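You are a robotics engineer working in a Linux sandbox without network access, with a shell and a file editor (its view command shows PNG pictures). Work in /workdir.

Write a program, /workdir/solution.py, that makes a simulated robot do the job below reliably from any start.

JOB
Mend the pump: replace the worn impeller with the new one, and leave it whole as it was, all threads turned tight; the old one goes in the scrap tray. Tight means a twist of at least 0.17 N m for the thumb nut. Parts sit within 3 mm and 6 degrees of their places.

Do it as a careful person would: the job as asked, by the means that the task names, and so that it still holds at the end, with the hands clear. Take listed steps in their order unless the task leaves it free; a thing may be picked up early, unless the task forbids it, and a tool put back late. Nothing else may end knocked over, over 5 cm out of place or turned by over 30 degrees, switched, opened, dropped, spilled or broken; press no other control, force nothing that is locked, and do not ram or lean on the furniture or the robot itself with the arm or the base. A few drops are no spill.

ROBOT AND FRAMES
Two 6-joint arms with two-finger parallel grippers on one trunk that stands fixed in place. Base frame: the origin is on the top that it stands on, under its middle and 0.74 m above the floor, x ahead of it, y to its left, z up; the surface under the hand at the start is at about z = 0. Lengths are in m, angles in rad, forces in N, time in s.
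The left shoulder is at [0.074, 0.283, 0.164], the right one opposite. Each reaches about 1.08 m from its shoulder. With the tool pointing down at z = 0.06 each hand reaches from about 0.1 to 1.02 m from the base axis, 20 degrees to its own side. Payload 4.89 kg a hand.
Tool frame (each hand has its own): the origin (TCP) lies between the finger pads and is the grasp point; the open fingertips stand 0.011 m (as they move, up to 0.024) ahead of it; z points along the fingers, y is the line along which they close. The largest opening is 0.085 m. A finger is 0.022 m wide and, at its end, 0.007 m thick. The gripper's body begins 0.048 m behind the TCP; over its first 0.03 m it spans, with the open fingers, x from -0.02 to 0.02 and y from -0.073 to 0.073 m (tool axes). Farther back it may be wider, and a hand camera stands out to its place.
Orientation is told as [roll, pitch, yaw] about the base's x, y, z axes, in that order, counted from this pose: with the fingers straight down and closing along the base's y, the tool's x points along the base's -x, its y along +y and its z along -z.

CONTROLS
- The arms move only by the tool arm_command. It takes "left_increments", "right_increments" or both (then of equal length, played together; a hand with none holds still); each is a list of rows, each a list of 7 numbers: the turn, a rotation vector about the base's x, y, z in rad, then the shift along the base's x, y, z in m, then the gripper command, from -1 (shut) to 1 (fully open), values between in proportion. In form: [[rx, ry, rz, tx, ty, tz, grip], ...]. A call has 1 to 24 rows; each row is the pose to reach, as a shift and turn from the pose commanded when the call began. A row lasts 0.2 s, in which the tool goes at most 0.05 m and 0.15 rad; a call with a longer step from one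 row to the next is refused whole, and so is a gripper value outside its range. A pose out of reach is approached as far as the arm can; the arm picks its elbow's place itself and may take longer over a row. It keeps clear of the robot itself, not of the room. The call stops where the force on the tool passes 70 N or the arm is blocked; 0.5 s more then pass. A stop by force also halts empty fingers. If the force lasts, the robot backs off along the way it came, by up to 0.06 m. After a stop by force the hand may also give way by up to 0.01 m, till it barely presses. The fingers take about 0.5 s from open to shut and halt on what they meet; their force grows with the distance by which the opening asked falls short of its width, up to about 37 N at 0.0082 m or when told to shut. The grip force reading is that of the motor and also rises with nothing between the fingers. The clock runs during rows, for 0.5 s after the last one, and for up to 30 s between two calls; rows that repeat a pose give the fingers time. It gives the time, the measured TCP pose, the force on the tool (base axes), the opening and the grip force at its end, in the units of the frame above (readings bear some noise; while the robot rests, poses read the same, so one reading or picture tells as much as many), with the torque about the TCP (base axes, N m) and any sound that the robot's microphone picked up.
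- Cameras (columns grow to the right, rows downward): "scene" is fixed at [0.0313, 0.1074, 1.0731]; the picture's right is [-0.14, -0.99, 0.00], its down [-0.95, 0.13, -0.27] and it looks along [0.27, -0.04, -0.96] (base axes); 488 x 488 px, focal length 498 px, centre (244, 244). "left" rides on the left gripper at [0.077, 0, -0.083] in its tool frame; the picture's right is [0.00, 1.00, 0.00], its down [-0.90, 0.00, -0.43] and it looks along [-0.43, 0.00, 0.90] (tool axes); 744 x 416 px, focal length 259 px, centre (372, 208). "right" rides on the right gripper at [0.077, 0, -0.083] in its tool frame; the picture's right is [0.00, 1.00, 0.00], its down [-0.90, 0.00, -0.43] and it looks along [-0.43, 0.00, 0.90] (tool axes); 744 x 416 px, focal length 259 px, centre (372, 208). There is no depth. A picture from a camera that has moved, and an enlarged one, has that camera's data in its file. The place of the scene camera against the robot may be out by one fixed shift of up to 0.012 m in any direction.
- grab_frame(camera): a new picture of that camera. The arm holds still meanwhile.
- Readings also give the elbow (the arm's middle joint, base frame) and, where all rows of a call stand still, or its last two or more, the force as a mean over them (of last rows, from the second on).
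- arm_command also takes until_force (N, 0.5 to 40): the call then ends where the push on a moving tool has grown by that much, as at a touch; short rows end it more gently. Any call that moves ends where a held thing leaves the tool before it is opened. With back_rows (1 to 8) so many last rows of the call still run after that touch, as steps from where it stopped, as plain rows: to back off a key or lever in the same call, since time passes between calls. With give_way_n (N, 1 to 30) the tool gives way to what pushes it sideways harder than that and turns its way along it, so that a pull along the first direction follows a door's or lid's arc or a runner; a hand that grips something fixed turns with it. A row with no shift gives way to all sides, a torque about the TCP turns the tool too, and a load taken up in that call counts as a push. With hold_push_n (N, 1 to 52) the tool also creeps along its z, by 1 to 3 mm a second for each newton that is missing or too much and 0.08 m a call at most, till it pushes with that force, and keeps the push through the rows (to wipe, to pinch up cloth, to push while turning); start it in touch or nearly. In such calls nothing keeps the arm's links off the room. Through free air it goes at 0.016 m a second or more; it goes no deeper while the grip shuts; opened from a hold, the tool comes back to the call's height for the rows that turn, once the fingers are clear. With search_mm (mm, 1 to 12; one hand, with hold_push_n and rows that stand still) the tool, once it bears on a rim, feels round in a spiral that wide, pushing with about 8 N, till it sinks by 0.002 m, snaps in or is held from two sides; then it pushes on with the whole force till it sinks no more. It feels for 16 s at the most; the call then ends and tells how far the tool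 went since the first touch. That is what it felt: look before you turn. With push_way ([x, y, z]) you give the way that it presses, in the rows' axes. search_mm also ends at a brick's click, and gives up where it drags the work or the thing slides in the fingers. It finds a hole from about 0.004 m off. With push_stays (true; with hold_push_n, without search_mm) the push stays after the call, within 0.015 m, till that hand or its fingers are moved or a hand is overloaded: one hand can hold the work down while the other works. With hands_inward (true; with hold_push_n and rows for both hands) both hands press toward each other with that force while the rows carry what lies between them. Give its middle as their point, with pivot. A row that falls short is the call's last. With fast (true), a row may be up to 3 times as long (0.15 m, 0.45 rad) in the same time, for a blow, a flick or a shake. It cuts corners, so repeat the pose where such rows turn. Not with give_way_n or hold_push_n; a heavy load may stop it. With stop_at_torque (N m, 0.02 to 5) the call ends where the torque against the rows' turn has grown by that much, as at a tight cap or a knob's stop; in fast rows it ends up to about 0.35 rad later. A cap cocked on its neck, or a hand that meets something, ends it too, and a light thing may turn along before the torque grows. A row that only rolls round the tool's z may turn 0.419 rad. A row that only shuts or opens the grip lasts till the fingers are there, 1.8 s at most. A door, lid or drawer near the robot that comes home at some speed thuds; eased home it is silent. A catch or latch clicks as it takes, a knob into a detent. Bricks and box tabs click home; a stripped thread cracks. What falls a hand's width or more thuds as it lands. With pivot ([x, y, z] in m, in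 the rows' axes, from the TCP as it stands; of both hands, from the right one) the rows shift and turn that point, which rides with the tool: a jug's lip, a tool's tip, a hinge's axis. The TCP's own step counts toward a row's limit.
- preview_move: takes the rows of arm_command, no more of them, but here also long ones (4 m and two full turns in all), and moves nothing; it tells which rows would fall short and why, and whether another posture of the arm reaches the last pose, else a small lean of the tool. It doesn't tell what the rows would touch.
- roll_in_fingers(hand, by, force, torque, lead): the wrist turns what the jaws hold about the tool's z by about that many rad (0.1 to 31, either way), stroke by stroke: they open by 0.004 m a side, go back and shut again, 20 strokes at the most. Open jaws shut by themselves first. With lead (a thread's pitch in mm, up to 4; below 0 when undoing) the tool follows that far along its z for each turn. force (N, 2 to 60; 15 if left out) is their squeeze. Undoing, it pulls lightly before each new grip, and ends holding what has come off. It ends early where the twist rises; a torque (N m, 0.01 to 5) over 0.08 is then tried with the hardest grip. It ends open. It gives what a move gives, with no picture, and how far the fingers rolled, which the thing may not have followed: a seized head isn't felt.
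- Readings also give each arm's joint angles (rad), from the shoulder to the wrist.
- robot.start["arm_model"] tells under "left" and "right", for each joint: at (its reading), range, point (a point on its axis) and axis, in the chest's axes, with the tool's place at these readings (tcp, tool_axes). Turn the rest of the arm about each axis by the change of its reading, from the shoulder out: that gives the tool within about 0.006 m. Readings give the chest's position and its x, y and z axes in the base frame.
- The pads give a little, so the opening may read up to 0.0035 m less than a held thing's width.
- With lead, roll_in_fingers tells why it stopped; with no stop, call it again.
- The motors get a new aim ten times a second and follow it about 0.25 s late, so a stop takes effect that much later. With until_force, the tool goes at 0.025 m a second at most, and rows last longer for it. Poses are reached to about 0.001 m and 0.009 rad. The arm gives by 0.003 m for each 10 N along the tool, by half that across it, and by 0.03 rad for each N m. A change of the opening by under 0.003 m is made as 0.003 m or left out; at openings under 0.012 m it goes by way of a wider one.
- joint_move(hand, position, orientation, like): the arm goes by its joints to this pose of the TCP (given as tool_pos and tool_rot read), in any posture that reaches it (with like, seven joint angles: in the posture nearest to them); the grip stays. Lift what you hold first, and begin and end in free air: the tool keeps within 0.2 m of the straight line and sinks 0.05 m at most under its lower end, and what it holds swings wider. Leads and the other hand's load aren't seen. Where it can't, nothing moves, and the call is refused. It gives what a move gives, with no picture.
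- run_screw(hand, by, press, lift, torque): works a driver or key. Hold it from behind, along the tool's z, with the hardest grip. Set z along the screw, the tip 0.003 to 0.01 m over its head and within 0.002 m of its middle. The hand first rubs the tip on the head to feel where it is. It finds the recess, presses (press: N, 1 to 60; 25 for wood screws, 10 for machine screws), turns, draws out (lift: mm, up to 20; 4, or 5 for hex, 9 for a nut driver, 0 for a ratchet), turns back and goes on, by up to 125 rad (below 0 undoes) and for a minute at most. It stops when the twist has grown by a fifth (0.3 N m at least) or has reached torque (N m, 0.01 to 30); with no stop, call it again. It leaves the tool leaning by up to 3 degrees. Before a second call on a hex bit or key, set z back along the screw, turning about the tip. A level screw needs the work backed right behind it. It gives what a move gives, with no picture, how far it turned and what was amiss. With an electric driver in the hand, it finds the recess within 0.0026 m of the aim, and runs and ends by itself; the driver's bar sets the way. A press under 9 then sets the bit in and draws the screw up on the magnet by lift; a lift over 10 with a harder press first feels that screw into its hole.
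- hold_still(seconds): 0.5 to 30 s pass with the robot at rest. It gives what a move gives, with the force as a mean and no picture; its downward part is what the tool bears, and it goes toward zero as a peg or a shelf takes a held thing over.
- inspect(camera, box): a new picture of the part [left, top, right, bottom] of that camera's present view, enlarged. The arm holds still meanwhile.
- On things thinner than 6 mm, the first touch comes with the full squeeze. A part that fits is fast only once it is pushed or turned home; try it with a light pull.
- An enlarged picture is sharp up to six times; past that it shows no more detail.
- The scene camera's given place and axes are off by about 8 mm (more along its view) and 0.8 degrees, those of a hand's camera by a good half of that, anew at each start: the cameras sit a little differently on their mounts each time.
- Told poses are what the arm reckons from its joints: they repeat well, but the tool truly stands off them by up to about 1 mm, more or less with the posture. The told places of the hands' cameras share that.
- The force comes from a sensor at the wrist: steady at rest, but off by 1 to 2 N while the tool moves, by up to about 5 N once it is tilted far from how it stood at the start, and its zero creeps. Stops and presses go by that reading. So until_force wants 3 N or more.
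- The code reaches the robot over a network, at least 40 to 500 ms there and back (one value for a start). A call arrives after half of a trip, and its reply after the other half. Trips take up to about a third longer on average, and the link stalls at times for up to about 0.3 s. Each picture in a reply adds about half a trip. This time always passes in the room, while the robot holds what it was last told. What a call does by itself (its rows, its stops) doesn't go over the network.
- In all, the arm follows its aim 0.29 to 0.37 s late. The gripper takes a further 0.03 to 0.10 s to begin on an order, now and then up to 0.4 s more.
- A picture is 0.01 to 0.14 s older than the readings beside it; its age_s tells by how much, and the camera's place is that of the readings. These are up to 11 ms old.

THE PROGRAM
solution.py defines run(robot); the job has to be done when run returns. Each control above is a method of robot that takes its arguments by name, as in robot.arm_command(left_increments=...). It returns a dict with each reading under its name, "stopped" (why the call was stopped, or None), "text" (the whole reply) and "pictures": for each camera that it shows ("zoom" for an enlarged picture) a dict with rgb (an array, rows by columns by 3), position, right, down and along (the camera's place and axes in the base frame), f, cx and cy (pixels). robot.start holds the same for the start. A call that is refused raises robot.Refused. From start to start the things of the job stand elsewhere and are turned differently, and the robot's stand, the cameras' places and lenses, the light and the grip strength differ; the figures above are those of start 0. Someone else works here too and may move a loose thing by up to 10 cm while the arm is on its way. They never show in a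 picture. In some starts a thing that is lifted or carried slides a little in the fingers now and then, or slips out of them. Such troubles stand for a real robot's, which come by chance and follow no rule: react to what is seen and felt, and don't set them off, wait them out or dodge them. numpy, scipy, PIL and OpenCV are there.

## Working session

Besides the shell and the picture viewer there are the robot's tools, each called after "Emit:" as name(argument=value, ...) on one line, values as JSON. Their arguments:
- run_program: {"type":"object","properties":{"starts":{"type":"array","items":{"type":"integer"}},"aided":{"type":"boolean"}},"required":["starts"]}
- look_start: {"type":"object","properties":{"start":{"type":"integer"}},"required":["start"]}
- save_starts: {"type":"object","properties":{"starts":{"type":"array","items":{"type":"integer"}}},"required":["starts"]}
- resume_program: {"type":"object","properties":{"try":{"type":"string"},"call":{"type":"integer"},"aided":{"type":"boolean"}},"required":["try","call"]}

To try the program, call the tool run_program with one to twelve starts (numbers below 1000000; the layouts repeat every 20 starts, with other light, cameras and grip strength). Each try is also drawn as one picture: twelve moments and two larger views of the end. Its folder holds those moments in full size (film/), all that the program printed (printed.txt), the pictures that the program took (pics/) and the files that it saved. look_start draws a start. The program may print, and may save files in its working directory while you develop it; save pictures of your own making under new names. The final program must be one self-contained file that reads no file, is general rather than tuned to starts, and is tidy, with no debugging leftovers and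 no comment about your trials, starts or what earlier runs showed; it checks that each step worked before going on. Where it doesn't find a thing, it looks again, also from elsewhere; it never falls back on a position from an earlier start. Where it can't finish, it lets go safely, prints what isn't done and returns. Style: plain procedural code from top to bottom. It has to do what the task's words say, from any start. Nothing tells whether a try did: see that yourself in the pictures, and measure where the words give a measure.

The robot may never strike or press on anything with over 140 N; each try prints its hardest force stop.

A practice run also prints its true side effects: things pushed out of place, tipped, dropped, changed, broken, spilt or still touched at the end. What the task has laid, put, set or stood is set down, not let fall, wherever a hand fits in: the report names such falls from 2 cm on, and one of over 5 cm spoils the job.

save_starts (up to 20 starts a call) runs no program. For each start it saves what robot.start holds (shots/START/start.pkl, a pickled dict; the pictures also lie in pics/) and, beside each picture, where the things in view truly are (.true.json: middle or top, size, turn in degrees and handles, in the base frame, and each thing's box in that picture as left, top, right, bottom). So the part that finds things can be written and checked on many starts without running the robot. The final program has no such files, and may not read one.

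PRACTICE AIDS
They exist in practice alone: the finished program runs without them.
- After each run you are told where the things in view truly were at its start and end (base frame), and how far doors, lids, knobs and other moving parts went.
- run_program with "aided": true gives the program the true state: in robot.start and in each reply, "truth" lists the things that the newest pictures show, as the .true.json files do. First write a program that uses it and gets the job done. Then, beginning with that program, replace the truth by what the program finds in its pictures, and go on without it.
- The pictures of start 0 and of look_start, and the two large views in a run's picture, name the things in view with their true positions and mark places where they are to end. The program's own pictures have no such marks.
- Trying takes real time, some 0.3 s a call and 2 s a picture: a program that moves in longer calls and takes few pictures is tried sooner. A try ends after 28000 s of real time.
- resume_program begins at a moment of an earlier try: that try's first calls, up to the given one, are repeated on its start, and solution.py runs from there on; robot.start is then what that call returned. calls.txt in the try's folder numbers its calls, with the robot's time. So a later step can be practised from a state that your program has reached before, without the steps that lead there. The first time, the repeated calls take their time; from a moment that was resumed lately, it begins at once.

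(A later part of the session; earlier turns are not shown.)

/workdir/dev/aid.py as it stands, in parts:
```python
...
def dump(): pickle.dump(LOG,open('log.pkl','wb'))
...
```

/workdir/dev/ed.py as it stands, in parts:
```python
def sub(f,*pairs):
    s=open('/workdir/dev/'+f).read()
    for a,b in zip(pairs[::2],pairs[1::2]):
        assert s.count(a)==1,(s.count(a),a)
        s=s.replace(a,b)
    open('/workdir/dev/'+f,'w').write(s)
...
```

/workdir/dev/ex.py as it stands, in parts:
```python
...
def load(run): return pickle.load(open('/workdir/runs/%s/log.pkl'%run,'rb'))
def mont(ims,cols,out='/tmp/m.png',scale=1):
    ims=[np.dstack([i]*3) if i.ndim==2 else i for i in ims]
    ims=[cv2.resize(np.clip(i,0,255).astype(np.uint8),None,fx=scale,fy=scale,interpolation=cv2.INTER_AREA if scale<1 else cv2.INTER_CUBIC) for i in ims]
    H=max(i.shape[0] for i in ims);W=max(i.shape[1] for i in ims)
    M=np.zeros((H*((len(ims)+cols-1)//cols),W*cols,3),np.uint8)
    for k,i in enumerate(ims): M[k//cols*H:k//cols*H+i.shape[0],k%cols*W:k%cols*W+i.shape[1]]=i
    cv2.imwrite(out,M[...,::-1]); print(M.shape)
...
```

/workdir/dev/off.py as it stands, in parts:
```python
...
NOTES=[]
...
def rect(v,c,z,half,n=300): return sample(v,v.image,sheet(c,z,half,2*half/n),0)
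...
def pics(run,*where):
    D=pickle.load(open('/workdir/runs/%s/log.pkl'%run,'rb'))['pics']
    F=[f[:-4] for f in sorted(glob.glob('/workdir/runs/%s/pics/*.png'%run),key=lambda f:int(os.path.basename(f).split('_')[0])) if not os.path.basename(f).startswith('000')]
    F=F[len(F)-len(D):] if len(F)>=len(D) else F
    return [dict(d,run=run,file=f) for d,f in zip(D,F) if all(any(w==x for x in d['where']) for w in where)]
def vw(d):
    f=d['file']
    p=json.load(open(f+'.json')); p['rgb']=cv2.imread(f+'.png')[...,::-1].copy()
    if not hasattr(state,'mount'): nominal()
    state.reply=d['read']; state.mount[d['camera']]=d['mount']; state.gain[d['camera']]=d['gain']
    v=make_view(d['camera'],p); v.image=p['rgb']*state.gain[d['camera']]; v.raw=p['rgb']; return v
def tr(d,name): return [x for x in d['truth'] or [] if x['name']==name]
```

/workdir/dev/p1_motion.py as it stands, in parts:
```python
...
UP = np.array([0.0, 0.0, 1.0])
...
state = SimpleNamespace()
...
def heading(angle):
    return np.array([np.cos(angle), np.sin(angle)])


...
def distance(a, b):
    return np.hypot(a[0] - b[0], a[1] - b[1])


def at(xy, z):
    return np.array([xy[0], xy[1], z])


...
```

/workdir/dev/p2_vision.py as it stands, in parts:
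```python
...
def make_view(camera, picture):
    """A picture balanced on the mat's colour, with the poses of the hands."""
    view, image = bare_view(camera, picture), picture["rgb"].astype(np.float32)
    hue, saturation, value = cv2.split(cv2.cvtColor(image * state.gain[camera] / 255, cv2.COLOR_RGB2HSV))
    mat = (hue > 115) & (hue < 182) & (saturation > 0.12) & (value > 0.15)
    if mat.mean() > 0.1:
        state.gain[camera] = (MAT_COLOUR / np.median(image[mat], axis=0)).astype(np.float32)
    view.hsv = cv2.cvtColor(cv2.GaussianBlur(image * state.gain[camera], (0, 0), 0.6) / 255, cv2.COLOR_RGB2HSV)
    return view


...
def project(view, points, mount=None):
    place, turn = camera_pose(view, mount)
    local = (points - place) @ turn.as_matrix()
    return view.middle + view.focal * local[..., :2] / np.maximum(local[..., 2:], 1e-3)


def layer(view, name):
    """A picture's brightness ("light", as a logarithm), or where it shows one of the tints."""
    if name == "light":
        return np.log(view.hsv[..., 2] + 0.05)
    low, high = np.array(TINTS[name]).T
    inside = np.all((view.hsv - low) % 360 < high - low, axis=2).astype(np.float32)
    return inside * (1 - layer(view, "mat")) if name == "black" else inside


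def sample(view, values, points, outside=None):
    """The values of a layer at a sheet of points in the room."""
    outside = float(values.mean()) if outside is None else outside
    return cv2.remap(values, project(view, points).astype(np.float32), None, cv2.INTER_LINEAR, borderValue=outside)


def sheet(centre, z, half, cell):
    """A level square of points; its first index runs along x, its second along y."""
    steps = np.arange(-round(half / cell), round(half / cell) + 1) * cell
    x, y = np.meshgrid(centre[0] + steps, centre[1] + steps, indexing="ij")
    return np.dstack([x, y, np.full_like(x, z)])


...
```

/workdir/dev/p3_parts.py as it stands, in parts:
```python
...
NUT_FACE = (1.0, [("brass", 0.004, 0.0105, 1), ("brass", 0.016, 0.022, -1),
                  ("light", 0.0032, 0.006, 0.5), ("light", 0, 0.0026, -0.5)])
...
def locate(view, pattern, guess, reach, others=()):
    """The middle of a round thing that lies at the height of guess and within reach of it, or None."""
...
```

```bash
cd /workdir/runs; for k in 3 4 10; do echo "=== $k"; grep -n "=====\|^Trouble\|HEARD\|STOPPED\|END\|Not done" 025_start$k/notes.txt | grep -v "click" | cut -c1-220 | head -30; done; grep -h "spin" 025_start*/notes.txt | awk '$4>4.0 && $4<4.9' | cut -c1-120
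```

```text
=== 3
1:   0    0.0 ===== find the things
9:  31   42.5 ===== take off the strainer
37: 100  137.8 HEARD pop
42: 120  165.9 ===== measure the pump
90: 192  251.8 ===== undo the first nut
136: 352  464.0 ===== undo the second nut
184: 512  674.8 ===== lift off the cover
195: 546  723.9 ===== put the worn impeller in the scrap tray
215: 596  796.1 ===== fit the new impeller
230: 666  903.2 ===== put the cover back
249: 718  981.7 STOPPED stopped in row 2 (right hand): it sank and bears again, or is held from two sides; the commanded pose is now the measured one
251: 720  990.1 ===== tighten the second nut
300: 885 1226.5 STOPPED stopped in row 12 (left hand): the torque grew by the amount asked; the commanded pose is now the measured one
306: 916 1264.0 ===== tighten the first nut
363:Trouble: the left hand fell short of [0.772 0.158 0.45 ].
394:Trouble: the left hand fell short of [0.766 0.153 0.45 ].
425:Trouble: the left hand fell short of [0.766 0.153 0.45 ].
456:Trouble: the left hand fell short of [0.766 0.153 0.45 ].
487:Trouble: the left hand fell short of [0.772 0.159 0.45 ].
488:Not done: tighten the first nut; snap the strainer on; clear the hands.
489:END 1296 1905.2 2165
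=== 4
1:   0    0.0 ===== find the things
9:  31   42.1 ===== take off the strainer
36:  96  134.2 HEARD pop
40: 117  165.2 ===== measure the pump
89: 190  254.6 ===== undo the first nut
142: 351  468.6 ===== undo the second nut
191: 513  678.1 ===== lift off the cover
202: 551  732.3 ===== put the worn impeller in the scrap tray
221: 600  803.8 ===== fit the new impeller
262: 803 1119.8 ===== put the cover back
281: 852 1201.6 ===== tighten the second nut
309:Trouble: the right hand fell short of [0.13  0.151 0.38 ].
339:Trouble: the right hand fell short of [0.13  0.151 0.38 ].
369:Trouble: the right hand fell short of [0.13  0.151 0.38 ].
399:Trouble: the right hand fell short of [0.13  0.151 0.38 ].
429:Trouble: the right hand fell short of [0.13  0.151 0.38 ].
430:Not done: tighten the second nut; tighten the first nut; snap the strainer on; clear the hands.
431:1055 1514.0 STOPPED stopped in row 19 (right hand): the force on the tool passed its limit at 70 N (the readings are from after the stop); the commanded pose is now the measured one
432:1056 1518.3 HEARD thud
433:END 1062 1530.2 1720
=== 10
1:   0    0.0 ===== find the things
9:  31   39.1 ===== take off the strainer
37:  99  125.8 HEARD pop
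42: 119  151.5 ===== measure the pump
90: 191  230.3 ===== undo the first nut
136: 345  420.4 ===== undo the second nut
184: 508  615.5 ===== lift off the cover
195: 545  661.2 ===== put the worn impeller in the scrap tray
215: 598  729.2 ===== fit the new impeller
264:Trouble: the right hand fell short of [0.318 0.367 0.38 ].
281:Trouble: the right hand fell short of [0.318 0.364 0.38 ].
298:Trouble: the right hand fell short of [0.316 0.361 0.38 ].
315:Trouble: the right hand fell short of [0.315 0.359 0.38 ].
332:Trouble: the right hand fell short of [0.315 0.356 0.38 ].
333:Not done: fit the new impeller; put the cover back; tighten the second nut; tighten the first nut; snap the strainer on; clear the hands.
334:END 667 797.0 997
 225  368.6 spin 4.603 [0.1943 0.0306 0.187 ] (-0.8 -2.9 1) -0.01 0.0221 
 436  693.4 spin 4.608 [0.205  0.0748 0.1883] (2.2 0.9 0.4) -0.01 0.0224 
 205  266.5 spin 4.607 [ 0.2095 -0.038   0.1916] (-1.2 -3.6 0) 0 0.0224 
 363  463.4 spin 4.598 [0.2171 0.0324 0.1915] (0.5 -3.8 -0.2) -0.02 0.0224 
 222  277.4 spin 4.603 [0.1671 0.033  0.1924] (-1 1.2 1.1) -0.01 0.0221 
 379  465.6 spin 4.599 [0.2324 0.0631 0.192 ] (2.5 3 0.8) -0.04 0.0221 
 210  303.8 spin 4.605 [ 0.19   -0.0542  0.1919] (0.9 0.2 0.4) -0.01 0.0223 
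 372  521.3 spin 4.607 [ 0.1814 -0.1253  0.1917] (-0.5 -2.6 2.2) -0.01 0.0223 
 201  240.4 spin 4.601 [0.1998 0.0291 0.1929] (4.8 -2.7 0.1) -0.03 0.0223 
 367  420.9 spin 4.604 [0.1498 0.0794 0.1933] (0.5 1.6 -0.3) 0.01 0.0223 
 230  319.5 spin 4.601 [ 0.3155 -0.0179  0.1954] (-0.2 -1 0.1) -0.01 0.0228 
 385  528.4 spin 4.601 [0.3297 0.0524 0.1926] (2.9 0.5 0.8) -0.01 0.0221 
 224  300.5 spin 4.605 [0.2776 0.0392 0.1894] (2.3 -3.9 0.2) 0.01 0.0223 
 444  596.5 spin 4.603 [0.2867 0.1067 0.1914] (2.5 0.9 0.3) -0.01 0.0223 
 228  286.7 spin 4.607 [0.1225 0.0594 0.1928] (-0.4 0.4 3.1) -0.01 0.0224 
 391  481.1 spin 4.604 [0.1636 0.1187 0.1924] (2.3 1 2.3) -0.02 0.0224 
 226  305.6 spin 4.607 [ 0.5427 -0.1012  0.1919] (4.4 2.3 0) -0.03 0.0221 
 387  513.6 spin 4.602 [ 0.6133 -0.1132  0.1948] (0.5 -0.2 0.3) -0.01 0.0227 
 223  305.5 spin 4.608 [0.1988 0.0471 0.1883] (0.4 3.6 2.5) -0.02 0.0221 
 382  514.0 spin 4.599 [0.1967 0.1171 0.1885] (2.6 -0.3 -0.7) -0.03 0.0224 
 225  353.5 spin 4.604 [0.1567 0.0003 0.1895] (3.3 0.1 0.5) -0.03 0.0223 
 385  592.6 spin 4.604 [0.219  0.0354 0.1891] (2.5 1.9 0.2) -0.06 0.022 
 208  249.3 spin 4.599 [ 0.7243 -0.0248  0.1946] (0.3 0.8 0.1) 0 0.0227 
 372  433.6 spin 4.599 [ 0.6602 -0.0551  0.1935] (0.7 -0.8 2.8) -0.02 0.0227 
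```

```bash
cd /workdir/dev; cat off.py; cat ed.py
```

```text
from ex import *
import glob,time
NOTES=[]
def note(*a): NOTES.append(a)
def use(*parts):
    g=globals()
    exec(compile(''.join(open('/workdir/dev/'+p).read() for p in parts),'parts','exec'),g)
use('p1_motion.py','p2_vision.py','p3_parts.py','p3b_lying.py','p4_handling.py','p5_job.py')
np.set_printoptions(linewidth=220,suppress=True)
def mk(l):
    state.reply=l['read']
    if l['hand']=='scene': state.mount['scene']=mount_of('scene',l['pic'])
    v=make_view(l['hand'],l['pic']); v.image=l['pic']['rgb']*state.gain[l['hand']]; return v
def nominal():
    state.mount={h:(np.array([0.077,0,-0.0831]),Rotation.from_euler('xyz',[-0.4448,0,np.pi/2])) for h in SIDE}
    state.gain={h:np.ones(3,np.float32) for h in ('left','right','scene')}
def truth(L):
    T={}
    for l in L:
        for x in l['truth'] or []: T[x['name']]=x
    return T
def surveys(): return [os.path.basename(r) for r in sorted(glob.glob('/workdir/runs/01[78]_start*'),key=lambda r:int(r.split('start')[1]))]
def rect(v,c,z,half,n=300): return sample(v,v.image,sheet(c,z,half,2*half/n),0)
def cal(L,tag='cal',pattern=NUT_FACE,name='thumb nut',z=0.18):
    nominal(); S=[]; C=[l for l in L if l['tag']==tag]; h=C[0]['hand']
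    N=[at(x['centre'],z) for x in max([c['truth'] for c in C]+([L[0]['truth'],L[3]['truth'],L[6]['truth']] if tag!='cal' else []),key=lambda t:sum(x['name']==name for x in t)) if x['name']==name]
    for l in C:
        v=mk(l)
        for k,n in enumerate(N):
            p=locate(v,pattern,n,0.03)
            if p is not None: S.append((v,k,project(v,p)))
    return h,fit_mount(h,S,N),N

def pics(run,*where):
    D=pickle.load(open('/workdir/runs/%s/log.pkl'%run,'rb'))['pics']
    F=[f[:-4] for f in sorted(glob.glob('/workdir/runs/%s/pics/*.png'%run),key=lambda f:int(os.path.basename(f).split('_')[0])) if not os.path.basename(f).startswith('000')]
    F=F[len(F)-len(D):] if len(F)>=len(D) else F
    return [dict(d,run=run,file=f) for d,f in zip(D,F) if all(any(w==x for x in d['where']) for w in where)]
def vw(d):
    f=d['file']
    p=json.load(open(f+'.json')); p['rgb']=cv2.imread(f+'.png')[...,::-1].copy()
    if not hasattr(state,'mount'): nominal()
    state.reply=d['read']; state.mount[d['camera']]=d['mount']; state.gain[d['camera']]=d['gain']
    v=make_view(d['camera'],p); v.image=p['rgb']*state.gain[d['camera']]; v.raw=p['rgb']; return v
def tr(d,name): return [x for x in d['truth'] or [] if x['name']==name]
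def sub(f,*pairs):
    s=open('/workdir/dev/'+f).read()
    for a,b in zip(pairs[::2],pairs[1::2]):
        assert s.count(a)==1,(s.count(a),a)
        s=s.replace(a,b)
    open('/workdir/dev/'+f,'w').write(s)
def between(f,a,b,new):
    s=open('/workdir/dev/'+f).read(); assert s.count(a)==1,(s.count(a),a); i=s.index(a); j=s.index(b,i+1) if b else len(s)
    open('/workdir/dev/'+f,'w').write(s[:i]+new+s[j:])
```

```bash
cd /workdir/runs; f() { sed -n "$2" 025_start$1/notes.txt | grep -v '^    ' | cut -c1-260; }; echo == 4; f 4 '221,309p' | grep -v preview; echo == 3; f 3 '306,363p'; echo == 10; f 10 '215,264p' | cut -c1-200
```

```text
== 4
 600  803.8 ===== fit the new impeller
 614  824.5 likely new impeller 0.8442 [0.275 0.345 0.014]
 629  848.6 shape new impeller (0.9364 -0.9316) [0.2764 0.347  0.009 ] [-0.0109 -0.052   0.9986]
 634  848.6 gather new impeller left ([0.2762 0.3464 0.048 ] 2.257 [ 0.  0. -0.]) True 0
 659  885.5 likely new impeller 0.845 [0.275 0.345 0.014]
 674  909.6 shape new impeller (0.9352 -0.9328) [0.2765 0.347  0.0087] [-0.0095 -0.0531  0.9985]
 679  919.7 gather new impeller left ([0.2764 0.3464 0.0477] 0.06278 [ 0. -0.  0.]) True 0
 703  949.8 likely new impeller 0.843 [0.275 0.345 0.014]
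 718  974.0 shape new impeller (0.9377 -0.9355) [0.2764 0.3468 0.0089] [-0.037  -0.016   0.9992]
 720  974.0 gather new impeller left ([0.276  0.3466 0.0479] 0.6124 [ 0. -0.  0.]) True 0
 745 1012.4 likely new impeller 0.8387 [0.275 0.345 0.014]
 760 1036.9 shape new impeller (0.9416 -0.9357) [0.2766 0.3468 0.0093] [-0.0291 -0.0095  0.9995]
 762 1036.9 gather new impeller left ([0.2763 0.3467 0.0482] 3.313 [-0.  0.  0.]) True 0
 774 1062.4 grip [0.2763 0.3465 0.0491] 0.0134
 782 1075.2 locate GASKET 0.7426 [0.1982 0.0821 0.15  ]
 782 1075.2 locate POST 0.1593 [0.1954 0.1174 0.15  ]
 782 1075.2 locate POST 0.2193 [0.201  0.0471 0.15  ]
 786 1082.6 locate GASKET 0.7557 [0.1978 0.0829 0.15  ]
 786 1082.6 locate POST 0.187 [0.1949 0.1184 0.15  ]
 786 1082.6 locate POST 0.1829 [0.2004 0.0478 0.15  ]
 786 1082.6 pinpoint [0.198  0.0825 0.1491] [94.5205 94.4148]
 786 1082.6 pump [0.198  0.0825] -85.53
 795 1091.7 HELD new impeller [ 0.6 -0.2 28.5] tilt 1 yaw -80.6 0.0134
 800 1098.0 lower new impeller [0.198  0.0825 0.1935] (-0.2 -0.5 0.4)
 801 1116.7 searched [0.1981 0.0822 0.1767] (-0.2 -2.1 7.4)
 803 1119.8 ===== put the cover back
 811 1135.2       TRUE new impeller (0.198 0.082 0.149) 111 0
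 811 1135.2 locate COVER_PLATE 0.7381 [ 0.363  -0.3906  0.002 ]
 814 1138.3 cover 0.6109 [ 0.3608 -0.3802  0.002 ] 94.68
 818 1142.8 cover 0.6446 [ 0.361  -0.3819  0.002 ] 94.45
 818 1142.8 pinpoint [ 0.3609 -0.3811  0.0037] [94.6783 94.4452]
 830 1164.2 grip [ 0.3611 -0.3814  0.0302] 0.0282
 837 1173.9 locate GASKET 0.6759 [0.1978 0.0813 0.15  ]
 837 1173.9 locate POST 0.1836 [0.1938 0.1166 0.15  ]
 837 1173.9 locate POST 0.2213 [0.2019 0.0463 0.15  ]
 841 1181.3 locate GASKET 0.5891 [0.198  0.0815 0.15  ]
 841 1181.3 locate POST 0.1816 [0.194  0.1166 0.15  ]
 841 1181.3 locate POST 0.2596 [0.2021 0.0464 0.15  ]
 841 1181.3 pinpoint [0.1979 0.0814 0.1498] [96.6022 96.5687]
 841 1181.3 pump [0.1979 0.0814] -83.41
 842 1181.3 cover 0.2943 [0.1239 0.077  0.202 ] 4.508
 846 1192.6 cover 0.4149 [0.198  0.0798 0.2017] 96.45
 848 1194.5 HELD cover [-0.2  0.  20.4] tilt 1 yaw 0.4 0.0282
 850 1198.9 lower cover [0.1978 0.0813 0.1804] (-0.1 1 0.3)
 852 1201.6 ===== tighten the second nut
 858 1208.3 locate NUT_FACE 1.688 [ 0.4605 -0.2991  0.026 ]
 861 1211.2 locate NUT_FACE 1.875 [ 0.4603 -0.2999  0.026 ]
 865 1215.3 locate NUT_FACE 1.891 [ 0.4605 -0.3001  0.026 ]
 865 1215.3 pinpoint [ 0.4604 -0.3     0.0258] [0. 0.]
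 877 1235.3 grip [ 0.4602 -0.3002  0.0403] 0.0227
Traceback (most recent call last):
  File "solution.py", line 1705, in run
  File "solution.py", line 1547, in fit_nut
  File "solution.py", line 1294, in fit
  File "solution.py", line 1512, in start_thread
  File "solution.py", line 1500, in find_stud
  File "solution.py", line 246, in travel
  File "solution.py", line 192, in move
<run_path>.Trouble: the right hand fell short of [0.13  0.151 0.38 ]
Trouble: the right hand fell short of [0.13  0.151 0.38 ].
== 3
 916 1264.0 ===== tighten the first nut
 923 1276.7 locate NUT_FACE 0.3096 [ 0.7409 -0.239   0.026 ]
 924 1276.7 locate NUT_FACE 0.2042 [ 0.7409 -0.2388  0.026 ]
 928 1282.0 locate NUT_FACE 1.59 [ 0.7391 -0.2404  0.026 ]
 932 1291.0 locate NUT_FACE 1.056 [ 0.7409 -0.24    0.026 ]
 936 1295.2 locate NUT_FACE 1.815 [ 0.7407 -0.2402  0.026 ]
 936 1295.2 pinpoint [ 0.7408 -0.2401  0.0262] [0. 0.]
 948 1315.5 grip [ 0.7398 -0.2399  0.0394] 0
 956 1326.3       TRUE thumb nut (0.766 -0.308 0.011) -154 90
 964 1333.7 likely nut 0.5964 [ 0.765 -0.305  0.015]
 976 1354.5 shape nut (0.935 -0.9244) [ 0.772  -0.3199  0.0113] [-0.4628  0.8864  0.007 ]
 977 1354.5 gather nut right ([ 0.7716 -0.3191  0.0283] 2.052 [ 0.0062  0.0032 -0.    ]) False 1.571
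 992 1385.5 grip [ 0.7712 -0.3189  0.0281] 0.0134
1010 1413.6 grip [0.5141 0.0239 0.3282] 0.0227
1020 1429.2 locate BARE_MAT 1 [0.4972 0.3572 0.    ]
1024 1435.9 down nut [0.5    0.3601 0.0393]
1033 1445.0       TRUE thumb nut (0.5 0.36 0.013) -49 0
1033 1445.0 locate NUT_FACE 0.495 [0.499  0.3593 0.026 ]
1034 1445.0 locate NUT_FACE 0.6175 [0.3802 0.4697 0.026 ]
1038 1450.3 locate NUT_FACE 0.5436 [0.5004 0.3597 0.026 ]
1039 1450.3 locate NUT_FACE 0.6141 [0.374  0.4771 0.026 ]
1043 1454.5 locate NUT_FACE 0.2395 [0.4984 0.3619 0.026 ]
1044 1454.5 locate NUT_FACE 0.5259 [0.3694 0.4767 0.026 ]
1048 1459.2 locate NUT_FACE 0.9524 [0.4998 0.3587 0.026 ]
1049 1459.2 locate NUT_FACE 0.7245 [0.3704 0.4721 0.026 ]
1053 1463.4 locate NUT_FACE 0.5144 [0.499  0.3605 0.026 ]
1054 1463.4 locate NUT_FACE 0.4134 [0.386  0.4729 0.026 ]
1068 1477.4 likely nut 0.4591 [ 0.69  -0.295  0.015]
1083 1500.7 shape nut (-0.9985 -0.9986) [ 0.6998 -0.3065  0.0106] [-0.6807  0.7311  0.0468]
1083 1500.7 likely nut 0.2795 [0.735 0.205 0.015]
1099 1541.0 shape nut (0.9646 0.4455) [0.7302 0.1951 0.0405] [ 0.9696 -0.1435  0.1984]
Traceback (most recent call last):
  File "solution.py", line 1705, in run
  File "solution.py", line 1547, in fit_nut
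  File "solution.py", line 1293, in fit
  File "solution.py", line 1236, in take
  File "solution.py", line 1200, in gather
  File "solution.py", line 990, in search
  File "solution.py", line 798, in look_round
  File "solution.py", line 234, in rise
  File "solution.py", line 192, in move
<run_path>.Trouble: the left hand fell short of [0.772 0.158 0.45 ]
Trouble: the left hand fell short of [0.772 0.158 0.45 ].
== 10
 598  729.2 ===== fit the new impeller
 602  738.2 preview right hand would fall short: row 6 (row 6: the arm would meet the other arm; short by 0.061 m and 0.017 rad; no clear posture reaches the last pose from here)
 603  738.2 preview right hand would fall short: row 6 (row 6: the arm would meet the other arm; short by 0.05 m and 0.07 rad; no clear posture reaches the last pose from here)
 604  738.2 preview right hand would fall short: row 6 (row 6: the arm would meet the other arm; short by 0.052 m and 0.157 rad; no clear posture reaches the last pose from here)
 616  751.6 likely new impeller 0.7993 [0.185 0.305 0.014]
 619  755.6 preview right hand would fall short: row 12, 13, 14, 15, 16, 17, 18 (row 12: the arm would meet the other arm; short by 0.078 m and 0.035 rad; no clear posture reaches the last p
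 620  755.6 preview right hand would fall short: row 12, 13, 14, 15, 16, 17, 18 (row 12: the arm would meet the other arm; short by 0.123 m and 0.105 rad; no clear posture reaches the last p
 621  755.6 preview right hand would fall short: row 12, 13, 14, 15, 16, 17, 18 (row 12: the arm would meet the other arm; short by 0.004 m and 0.017 rad; no clear posture reaches the last p
 622  755.6 preview right hand would fall short: row 13, 14, 15, 16, 17, 18 (row 13: the arm would meet the other arm; short by 0.043 m and 0.0 rad; no clear posture reaches the last pose fr
 624  757.0 preview right hand would fall short: row 12, 13, 14, 15, 16, 17, 18 (row 12: the arm would meet the other arm; short by 0.142 m and 0.122 rad; no clear posture reaches the last p
 629  764.5 preview right hand would fall short: row 1, 2, 3, 4, 5, 6 (row 1: the arm would meet the other arm; short by 0.02 m and 0.227 rad; another posture of the arm reaches the last pos
 630  764.5 preview right hand would fall short: row 12 (row 12: joint 3 at its end (1 is at the shoulder); short by 0.006 m and 0.052 rad; another posture of the arm reaches the last pose)
 633  767.5 preview right hand would fall short: row 7, 8, 9, 10, 11, 12, 13, 14, 15, 16, 17, 18 (row 7: the arm would meet the other arm; short by 0.013 m and 0.122 rad; no clear posture re
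 640  773.8 shape new impeller (0.9646 -0.8649) [0.1838 0.3059 0.008 ] [-0.0485 -0.0485  0.9976]
 641  773.8 preview right hand would fall short: row 3, 4, 5, 6, 7, 8, 9, 10, 11, 12, 13, 14, 15, 16, 17, 18 (row 3: joint 3 at its end (1 is at the shoulder); short by 0.006 m and 0.0 rad; 
 642  773.8 preview right hand would fall short: row 3, 4, 5, 6, 7, 8, 9, 10, 11, 12, 13, 14, 15, 16, 17, 18 (row 3: joint 3 at its end (1 is at the shoulder); short by 0.006 m and 0.0 rad; 
 643  773.8 preview right hand would fall short: row 3, 4, 5, 6, 7, 8, 10, 11, 12, 13, 14, 15, 16, 17, 18 (row 3: joint 3 at its end (1 is at the shoulder); short by 0.006 m and 0.0 rad; no 
 644  773.8 preview right hand would fall short: row 3, 4, 5, 6, 7, 8, 10, 11, 12, 13, 14, 15, 16, 17, 18 (row 3: joint 3 at its end (1 is at the shoulder); short by 0.006 m and 0.0 rad; no 
 645  773.8 preview right hand would fall short: row 3, 4, 5, 6, 7, 8, 10, 11, 12, 13, 14, 15, 16, 17, 18 (row 3: joint 3 at its end (1 is at the shoulder); short by 0.006 m and 0.0 rad; no 
 646  773.8 preview right hand would fall short: row 3, 4, 5, 6, 7, 8, 10, 11, 12, 13, 14, 15, 16, 17, 18 (row 3: joint 3 at its end (1 is at the shoulder); short by 0.006 m and 0.0 rad; no 
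 647  773.8 preview right hand would fall short: row 3, 4, 5, 6, 7, 8, 10, 11, 12, 13, 14, 15, 16, 17, 18 (row 3: joint 3 at its end (1 is at the shoulder); short by 0.006 m and 0.0 rad; no 
 648  773.8 preview right hand would fall short: row 3, 4, 5, 6, 7, 8, 10, 11, 12, 13, 14, 15, 16, 17, 18 (row 3: joint 3 at its end (1 is at the shoulder); short by 0.006 m and 0.0 rad; no 
 649  773.8 preview right hand would fall short: row 3, 4, 5, 6, 7, 8, 10, 11, 12, 13, 14, 15, 16, 17, 18 (row 3: joint 3 at its end (1 is at the shoulder); short by 0.006 m and 0.0 rad; no 
 650  773.8 preview right hand would fall short: row 3, 4, 5, 6, 7, 8, 9, 10, 11, 12, 13, 14, 15, 16, 17, 18 (row 3: joint 3 at its end (1 is at the shoulder); short by 0.006 m and 0.0 rad; 
 651  773.8 preview right hand would fall short: row 3, 4, 5, 6, 7, 8, 9, 10, 11, 12, 13, 14, 15, 16, 17, 18 (row 3: joint 3 at its end (1 is at the shoulder); short by 0.006 m and 0.0 rad; 
 652  773.8 preview right hand would fall short: row 3, 4, 5, 6, 7, 8, 9, 10, 11, 12, 13, 14, 15, 16, 17, 18 (row 3: joint 3 at its end (1 is at the shoulder); short by 0.006 m and 0.0 rad; 
Traceback (most recent call last):
  File "solution.py", line 1705, in run
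  File "solution.py", line 1608, in fit_loose_part
  File "solution.py", line 1293, in fit
  File "solution.py", line 1236, in take
  File "solution.py", line 1212, in gather
  File "solution.py", line 256, in rest
  File "solution.py", line 234, in rise
  File "solution.py", line 192, in move
<run_path>.Trouble: the right hand fell short of [0.318 0.367 0.38 ]
Trouble: the right hand fell short of [0.318 0.367 0.38 ].
```

```bash
cd /workdir/dev; cat ex.py | head -30; cat > t19.py <<'E'
from off import *
ims=[]
for run,lo,hi,c in (('025_start0',1159,1185,(0.2205,0.044,0.18)),('025_start19',1580,1625,None),('025_start3',920,937,(0.7408,-0.24,0.026)),('025_start3',1033,1054,(0.5,0.36,0.026))):
    P=[d for d in pics(run) if lo<=d['call']<=hi and d['zoom']]
    n=0
    for d in P:
        v=vw(d)
        cc=c
        if c is None:
            if 'pinpoint' not in d['where']: continue
            t=tr(d,'pump cover')
            if not t: continue
            cc=at(t[0]['centre'],0.18)
        if n<6: ims.append(np.clip(rect(v,np.array(cc),cc[2],0.06 if cc[2]>0.1 else 0.03,240),0,255)); n+=1
    while n<6: ims.append(ims[-1]*0); n+=1
G=np.vstack([np.hstack(ims[i:i+6]) for i in range(0,len(ims),6)]).astype(np.uint8)
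cv2.imwrite('/tmp/m.png',G[...,::-1])
E
python3 t19.py
```

```text
import pickle,cv2,numpy as np,sys,os,glob
def load(run): return pickle.load(open('/workdir/runs/%s/log.pkl'%run,'rb'))
def mont(ims,cols,out='/tmp/m.png',scale=1):
    ims=[np.dstack([i]*3) if i.ndim==2 else i for i in ims]
    ims=[cv2.resize(np.clip(i,0,255).astype(np.uint8),None,fx=scale,fy=scale,interpolation=cv2.INTER_AREA if scale<1 else cv2.INTER_CUBIC) for i in ims]
    H=max(i.shape[0] for i in ims);W=max(i.shape[1] for i in ims)
    M=np.zeros((H*((len(ims)+cols-1)//cols),W*cols,3),np.uint8)
    for k,i in enumerate(ims): M[k//cols*H:k//cols*H+i.shape[0],k%cols*W:k%cols*W+i.shape[1]]=i
    cv2.imwrite(out,M[...,::-1]); print(M.shape)
import json
def layout(s):
    T={}
    for f in glob.glob('/workdir/shots/%d/pics/*.true.json'%(s%20)):
        t=json.load(open(f)); t=t.get('things',t) if isinstance(t,dict) else t
        for x in t: T[x['name']]=x
    if s%20==11: T['pump leaflet']=dict(centre=[-0.212,0.079,0.133],yaw=44.0,size=[.42,.193,.265])
    return T
```

View /tmp/m.png

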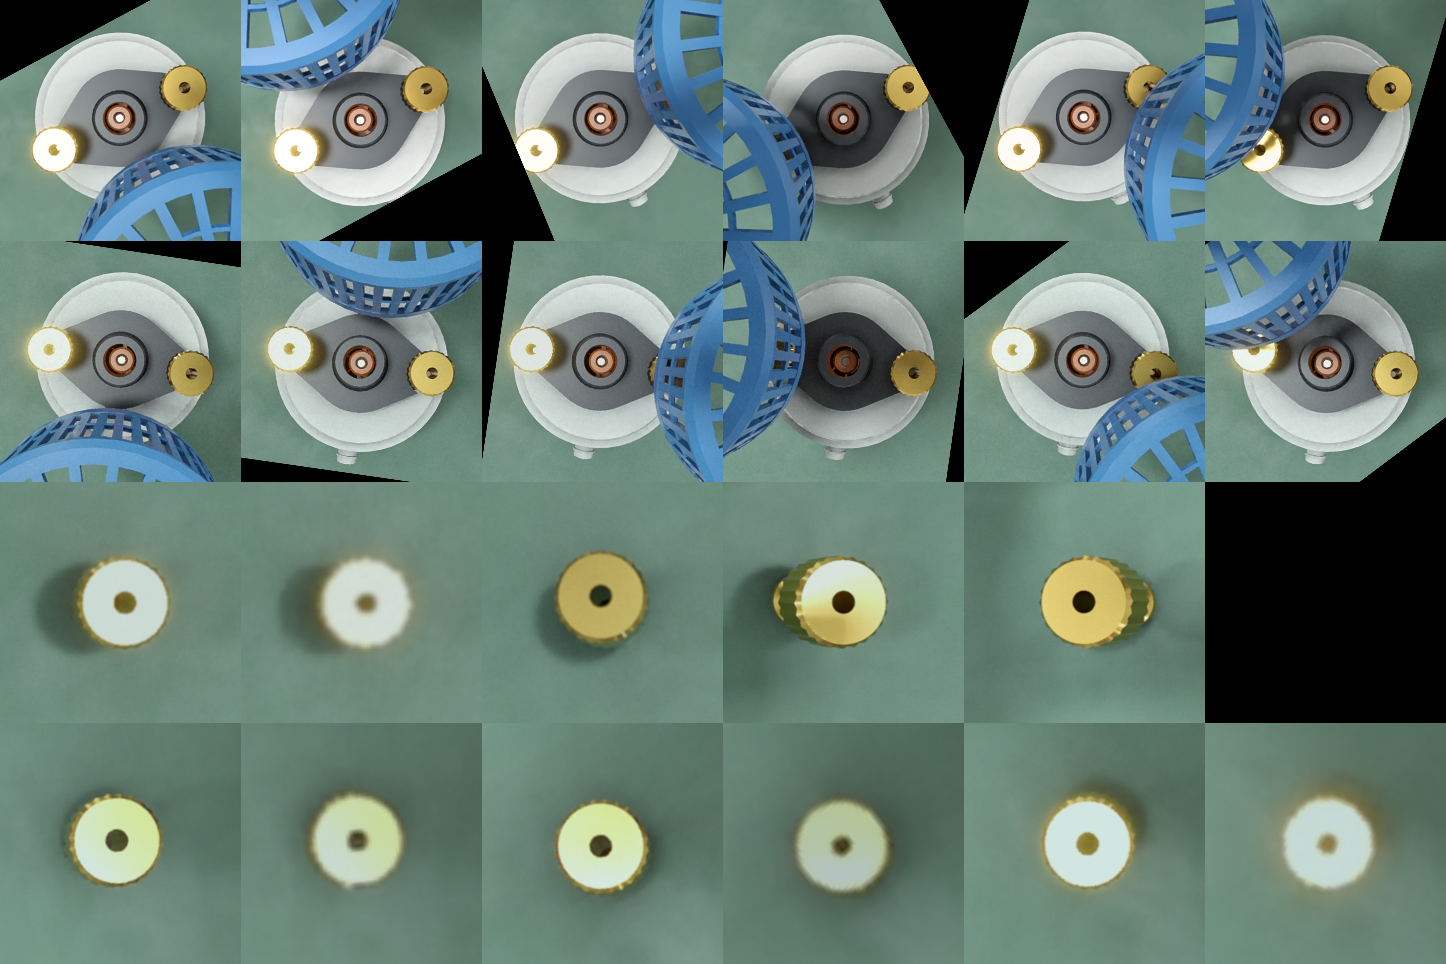

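```bash
cd /workdir/dev; cat > t20.py <<'E'
from off import *
def ringvals(v,c,r0,r1):
    a=np.linspace(0,6.28,60); pts=np.array(c)+np.linspace(r0,r1,5)[:,None,None]*np.c_[heading(a).T,0*a]
    return sample(v,v.raw.astype(np.float32),pts,0).reshape(-1,3)
for run,lo,hi,c in (('025_start0',1159,1170,(0.2365,0.011,0.18)),('025_start3',920,937,(0.7408,-0.24,0.026)),('025_start3',1033,1054,(0.5,0.36,0.026))):
    for d in [d for d in pics(run) if lo<=d['call']<=hi and d['zoom']]:
        v=vw(d); x=ringvals(v,c,0.004,0.009); h=ringvals(v,c,0,0.0015)
        print(run,d['call'],np.percentile(x,10,axis=0).round(),np.percentile(x,90,axis=0).round(),'hole',h.mean(0).round(),state.gain[d['camera']].round(2))
for r in sorted(glob.glob('/workdir/runs/025_start*')):
    r=os.path.basename(r); out=[]
    for d in pics(r,'calibrate','views_from')[::5]:
        t=tr(d,'pump cover')
        if not t: continue
        v=vw(d); x=ringvals(v,at(t[0]['centre'],0.129),0.044,0.052); out.append(np.percentile(x,85,axis=0).round().astype(int).tolist())
    print(r,out)
E
python3 t20.py; grep -n "1055\|1054\|1053\|1052\|1056" ../runs/025_start4/calls.txt; tail -8 ../runs/025_start4/notes.txt | cut -c1-200; tail -12 ../runs/025_start4/calls.txt
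```

```text
025_start0 1159 [248. 250. 249.] [250. 252. 251.] hole [170. 150.  75.] [1.06 1.03 1.  ]
025_start0 1163 [246. 247. 247.] [247. 249. 249.] hole [181. 162.  91.] [1.15 1.1  1.08]
025_start0 1167 [240. 242. 242.] [242. 244. 244.] hole [166. 146.  79.] [1.08 1.04 1.02]
025_start0 1170 [34. 43. 65.] [ 75. 122. 171.] hole [ 73. 120. 169.] [1.   0.97 0.94]
025_start3 923 [253. 253. 249.] [255. 255. 253.] hole [130. 106.  39.] [0.8  0.86 0.84]
025_start3 924 [245. 237. 223.] [255. 251. 246.] hole [151. 131.  90.] [0.83 0.89 0.87]
025_start3 928 [239. 203. 115.] [254. 218. 127.] hole [54. 53. 28.] [0.75 0.81 0.79]
025_start3 932 [223. 187. 103.] [255. 252. 242.] hole [55. 35.  3.] [0.85 0.91 0.89]
025_start3 936 [225. 191. 106.] [238. 203. 118.] hole [33. 25.  3.] [0.95 1.01 1.  ]
025_start3 1033 [254. 254. 181.] [255. 255. 233.] hole [91. 87. 53.] [0.83 0.9  0.89]
025_start3 1034 [253. 250. 190.] [255. 255. 238.] hole [122. 109.  71.] [0.79 0.86 0.84]
025_start3 1038 [254. 254. 179.] [255. 255. 228.] hole [78. 71. 42.] [0.84 0.91 0.9 ]
025_start3 1039 [254. 254. 203.] [255. 255. 250.] hole [107.  93.  54.] [0.71 0.77 0.76]
025_start3 1043 [254. 254. 252.] [255. 255. 253.] hole [166. 137.  58.] [0.82 0.9  0.89]
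025_start3 1044 [255. 254. 249.] [255. 255. 255.] hole [181. 153.  95.] [0.78 0.86 0.84]
025_start3 1048 [249. 219. 144.] [252. 243. 187.] hole [81. 78. 49.] [0.9  0.99 0.97]
025_start3 1049 [245. 235. 162.] [255. 255. 209.] hole [110.  95.  50.] [0.8  0.87 0.85]
025_start3 1053 [254. 254. 198.] [255. 255. 236.] hole [88. 78. 44.] [0.88 0.95 0.94]
025_start3 1054 [254. 251. 210.] [255. 255. 251.] hole [122. 109.  76.] [0.78 0.85 0.84]
025_start0 [[197, 206, 208], [191, 202, 204], [190, 202, 203], [184, 195, 196]]
025_start1 [[211, 219, 218], [197, 203, 204], [227, 235, 231], [212, 221, 218]]
025_start10 [[217, 220, 219], [207, 211, 210], [191, 185, 186], [185, 192, 196]]
025_start11 [[216, 219, 216], [237, 240, 236], [209, 205, 198], [214, 212, 204]]
025_start15 [[239, 245, 241], [215, 222, 220], [194, 206, 204], [193, 201, 204]]
025_start16 [[219, 216, 212], [206, 206, 202], [164, 169, 167], [167, 173, 172]]
025_start19 [[217, 219, 220], [233, 238, 238], [195, 196, 195], [192, 193, 193]]
025_start2 [[147, 138, 139], [159, 147, 148], [138, 143, 147], [122, 125, 124]]
025_start3 [[255, 255, 254], [223, 217, 204], [220, 220, 218], [217, 215, 214]]
025_start4 [[234, 231, 229], [233, 235, 234], [207, 208, 206], [219, 218, 216]]
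025_start7 [[185, 194, 194], [205, 215, 214], [199, 204, 197], [207, 212, 210]]
025_start8 [[242, 253, 254], [224, 235, 234], [153, 160, 160], [139, 145, 145]]
767:767 1052.4 s arm_command
768:768 1053.8 s arm_command
769:769 1054.9 s arm_command
770:770 1055.9 s arm_command
1052:1052 1504.3 s arm_command
1053:1053 1509.2 s arm_command
1054:1054 1514.0 s arm_command
1055:1055 1518.3 s arm_command
1056:1056 1519.6 s arm_command
  File "solution.py", line 192, in move
    raise Trouble("the %s hand fell short of %s" % (hand, np.round(pose[0], 3)))
<run_path>.Trouble: the right hand fell short of [0.13  0.151 0.38 ]
Trouble: the right hand fell short of [0.13  0.151 0.38 ].
Not done: tighten the second nut; tighten the first nut; snap the strainer on; clear the hands.
1055 1514.0 STOPPED stopped in row 19 (right hand): the force on the tool passed its limit at 70 N (the readings are from after the stop); the commanded pose is now the measured one
1056 1518.3 HEARD thud
END 1062 1530.2 1720
1051 1499.5 s arm_command
1052 1504.3 s arm_command
1053 1509.2 s arm_command
1054 1514.0 s arm_command
1055 1518.3 s arm_command
1056 1519.6 s arm_command
1057 1521.0 s arm_command
1058 1522.5 s arm_command
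1059 1524.2 s arm_command
1060 1524.4 s preview_move
1061 1524.5 s preview_move
1062 1530.2 s arm_command
```

```bash
cd /workdir/dev; cp -r /workdir/dev/p*.py /workdir/dev/v2/ 2>/dev/null; mkdir -p v3; cp p*.py v3/; python3 - <<'E'
from ed import *
sub('p2_vision.py',
'''    view.hsv = cv2.cvtColor(cv2.GaussianBlur(image * state.gain[camera], (0, 0), 0.6) / 255, cv2.COLOR_RGB2HSV)
''','''    image = cv2.GaussianBlur(image, (0, 0), 0.6)
    view.hsv = cv2.cvtColor(image * state.gain[camera] / 255, cv2.COLOR_RGB2HSV)
    view.glare = (image[..., :2].min(axis=2) > 225).astype(np.float32)
''',
'''    """A picture's brightness ("light", as a logarithm), or where it shows one of the tints."""
    if name == "light":
        return np.log(view.hsv[..., 2] + 0.05)
''','''    """A picture's brightness ("light", as a logarithm), or where it shows glare, a tint, or brass that may glare."""
    if name == "light":
        return np.log(view.hsv[..., 2] + 0.05)
    if name == "glare":
        return view.glare
    if name == "shiny":
        return np.maximum(layer(view, "gold"), view.glare)
''')
E
cat > t21.py <<'E'
from off import *
import sys
P1=(0.95,[("shiny",0.004,0.0105,1),("brass",0.016,0.022,-1),("light",0.0032,0.006,0.5),("light",0,0.0026,-0.5),("glare",0,0.002,-0.5)])
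rows=[]
for r in sorted(glob.glob('/workdir/runs/025_start*'))+sorted(glob.glob('/workdir/runs/022_start*')):
    r=os.path.basename(r)
    try: PP=pics(r)
    except Exception as e: print(r,e); continue
    for i,d in enumerate(PP):
        w=d['where']
        kind='find' if 'find' in w and 'pick_up' in w else 'pick' if 'pick_up' in w else 'regrip' if 'regrip' in w else 'cal' if 'calibrate' in w and 'views_from' in w else 'snap' if 'snap_on' in w and 'pinpoint' in w else None
        if not kind or not d['zoom'] or kind in('regrip',) and i%4 or kind=='cal' and i%2: continue
        T=[t for t in tr(d,'thumb nut') if t['tilt']<3]
        if not T: continue
        v=vw(d)
        for t in T:
            c=np.array(t['centre'])+0.013*UP
            px=project(v,c)
            if not(40<px[0]<700 and 40<px[1]<376): continue
            reach={'find':0.02,'pick':0.008,'regrip':0.008,'cal':0.018,'snap':0.03}[kind]
            o=[]
            for P in (NUT_FACE,P1):
                NOTES.clear(); locate(v,P,c,reach); o+=[NOTES[-1][2],NOTES[-1][3]]
            gl=sample(v,v.glare,sheet(c,c[2],0.007,0.001)).mean()
            rows.append((r,d['call'],kind,gl,o[0],distance(o[1],c)*1000,o[2],distance(o[3],c)*1000,distance(o[1],o[3])*1000))
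pickle.dump(rows,open('/tmp/rows.pkl','wb'))
A=np.array([x[3:] for x in rows]); K=np.array([x[2] for x in rows])
for k in set(K):
    for nm,m in (('brass',A[:,0]<0.2),('glare',A[:,0]>=0.2)):
        a=A[(K==k)&m]
        if len(a): print(k,nm,len(a),'old ok',(a[:,1]>1).mean().round(2),'new ok',(a[:,3]>.95).mean().round(2),'new pct',np.percentile(a[:,3],[2,10,50]).round(2),'err',np.percentile(a[a[:,3]>.95,4],[50,95,100]).round(1),'diff',np.percentile(a[(a[:,3]>.95)&(a[:,1]>1),5],[50,95,100]).round(1) if ((a[:,3]>.95)&(a[:,1]>1)).any() else '')
E
timeout 570 python3 t21.py
```

```text
find brass 30 old ok 0.87 new ok 0.87 new pct [0.23 0.47 1.67] err [1.1 1.9 2. ] diff [0.  0.2 0.2]
find glare 28 old ok 0.11 new ok 1.0 new pct [1.03 1.07 1.31] err [0.9 1.4 1.4] diff [0.  0.3 0.3]
snap brass 342 old ok 0.63 new ok 0.65 new pct [0.23 0.39 1.27] err [0.6 1.  1.3] diff [0.  0.  0.3]
snap glare 202 old ok 0.02 new ok 0.75 new pct [0.63 0.74 1.05] err [1.  1.6 1.8] diff [0. 0. 0.]
cal brass 413 old ok 0.9 new ok 0.9 new pct [0.45 1.   1.61] err [ 1.8  6.4 19.7] diff [0.  0.2 0.4]
cal glare 59 old ok 0.49 new ok 0.98 new pct [1.05 1.2  1.43] err [1.6 3.8 4.1] diff [0.  0.4 0.6]
regrip brass 239 old ok 0.97 new ok 0.97 new pct [0.42 1.78 2.04] err [0.6 1.3 2.6] diff [0.  0.  0.2]
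regrip glare 1 old ok 1.0 new ok 1.0 new pct [1.59 1.59 1.59] err [0.4 0.4 0.4] diff [0. 0. 0.]
pick brass 59 old ok 0.95 new ok 0.95 new pct [0.45 1.71 1.85] err [0.6 1.3 1.4] diff [0.  0.  0.2]
pick glare 3 old ok 0.67 new ok 1.0 new pct [1.47 1.5  1.63] err [0.8 0.9 0.9] diff [0.1 0.2 0.2]
```

```bash
cd /workdir/dev; cat > t22.py <<'E'
from off import *
rows=pickle.load(open('/tmp/rows.pkl','rb'))
import random; random.seed(1)
sel=[r for r in rows if r[2]=='find' and r[6]<0.95][:4]+random.sample([r for r in rows if r[2]=='snap' and r[3]>0.2 and r[6]<0.95],6)+random.sample([r for r in rows if r[2]=='cal' and r[6]<0.95],5)+[r for r in rows if r[2]=='cal' and r[6]>0.95 and r[7]>8][:3]
ims=[]
for r in sel:
    d=[d for d in pics(r[0]) if d['call']==r[1]][0]; v=vw(d)
    im=cv2.resize(v.raw,None,fx=0.33,fy=0.33,interpolation=cv2.INTER_AREA); cv2.putText(im,'%s %d %.2f'%(r[2],r[1],r[6]),(2,12),0,0.4,(255,0,0)); ims.append(im)
mont(ims,6)
E
python3 t22.py
```

```text
(411, 1476, 3)
```

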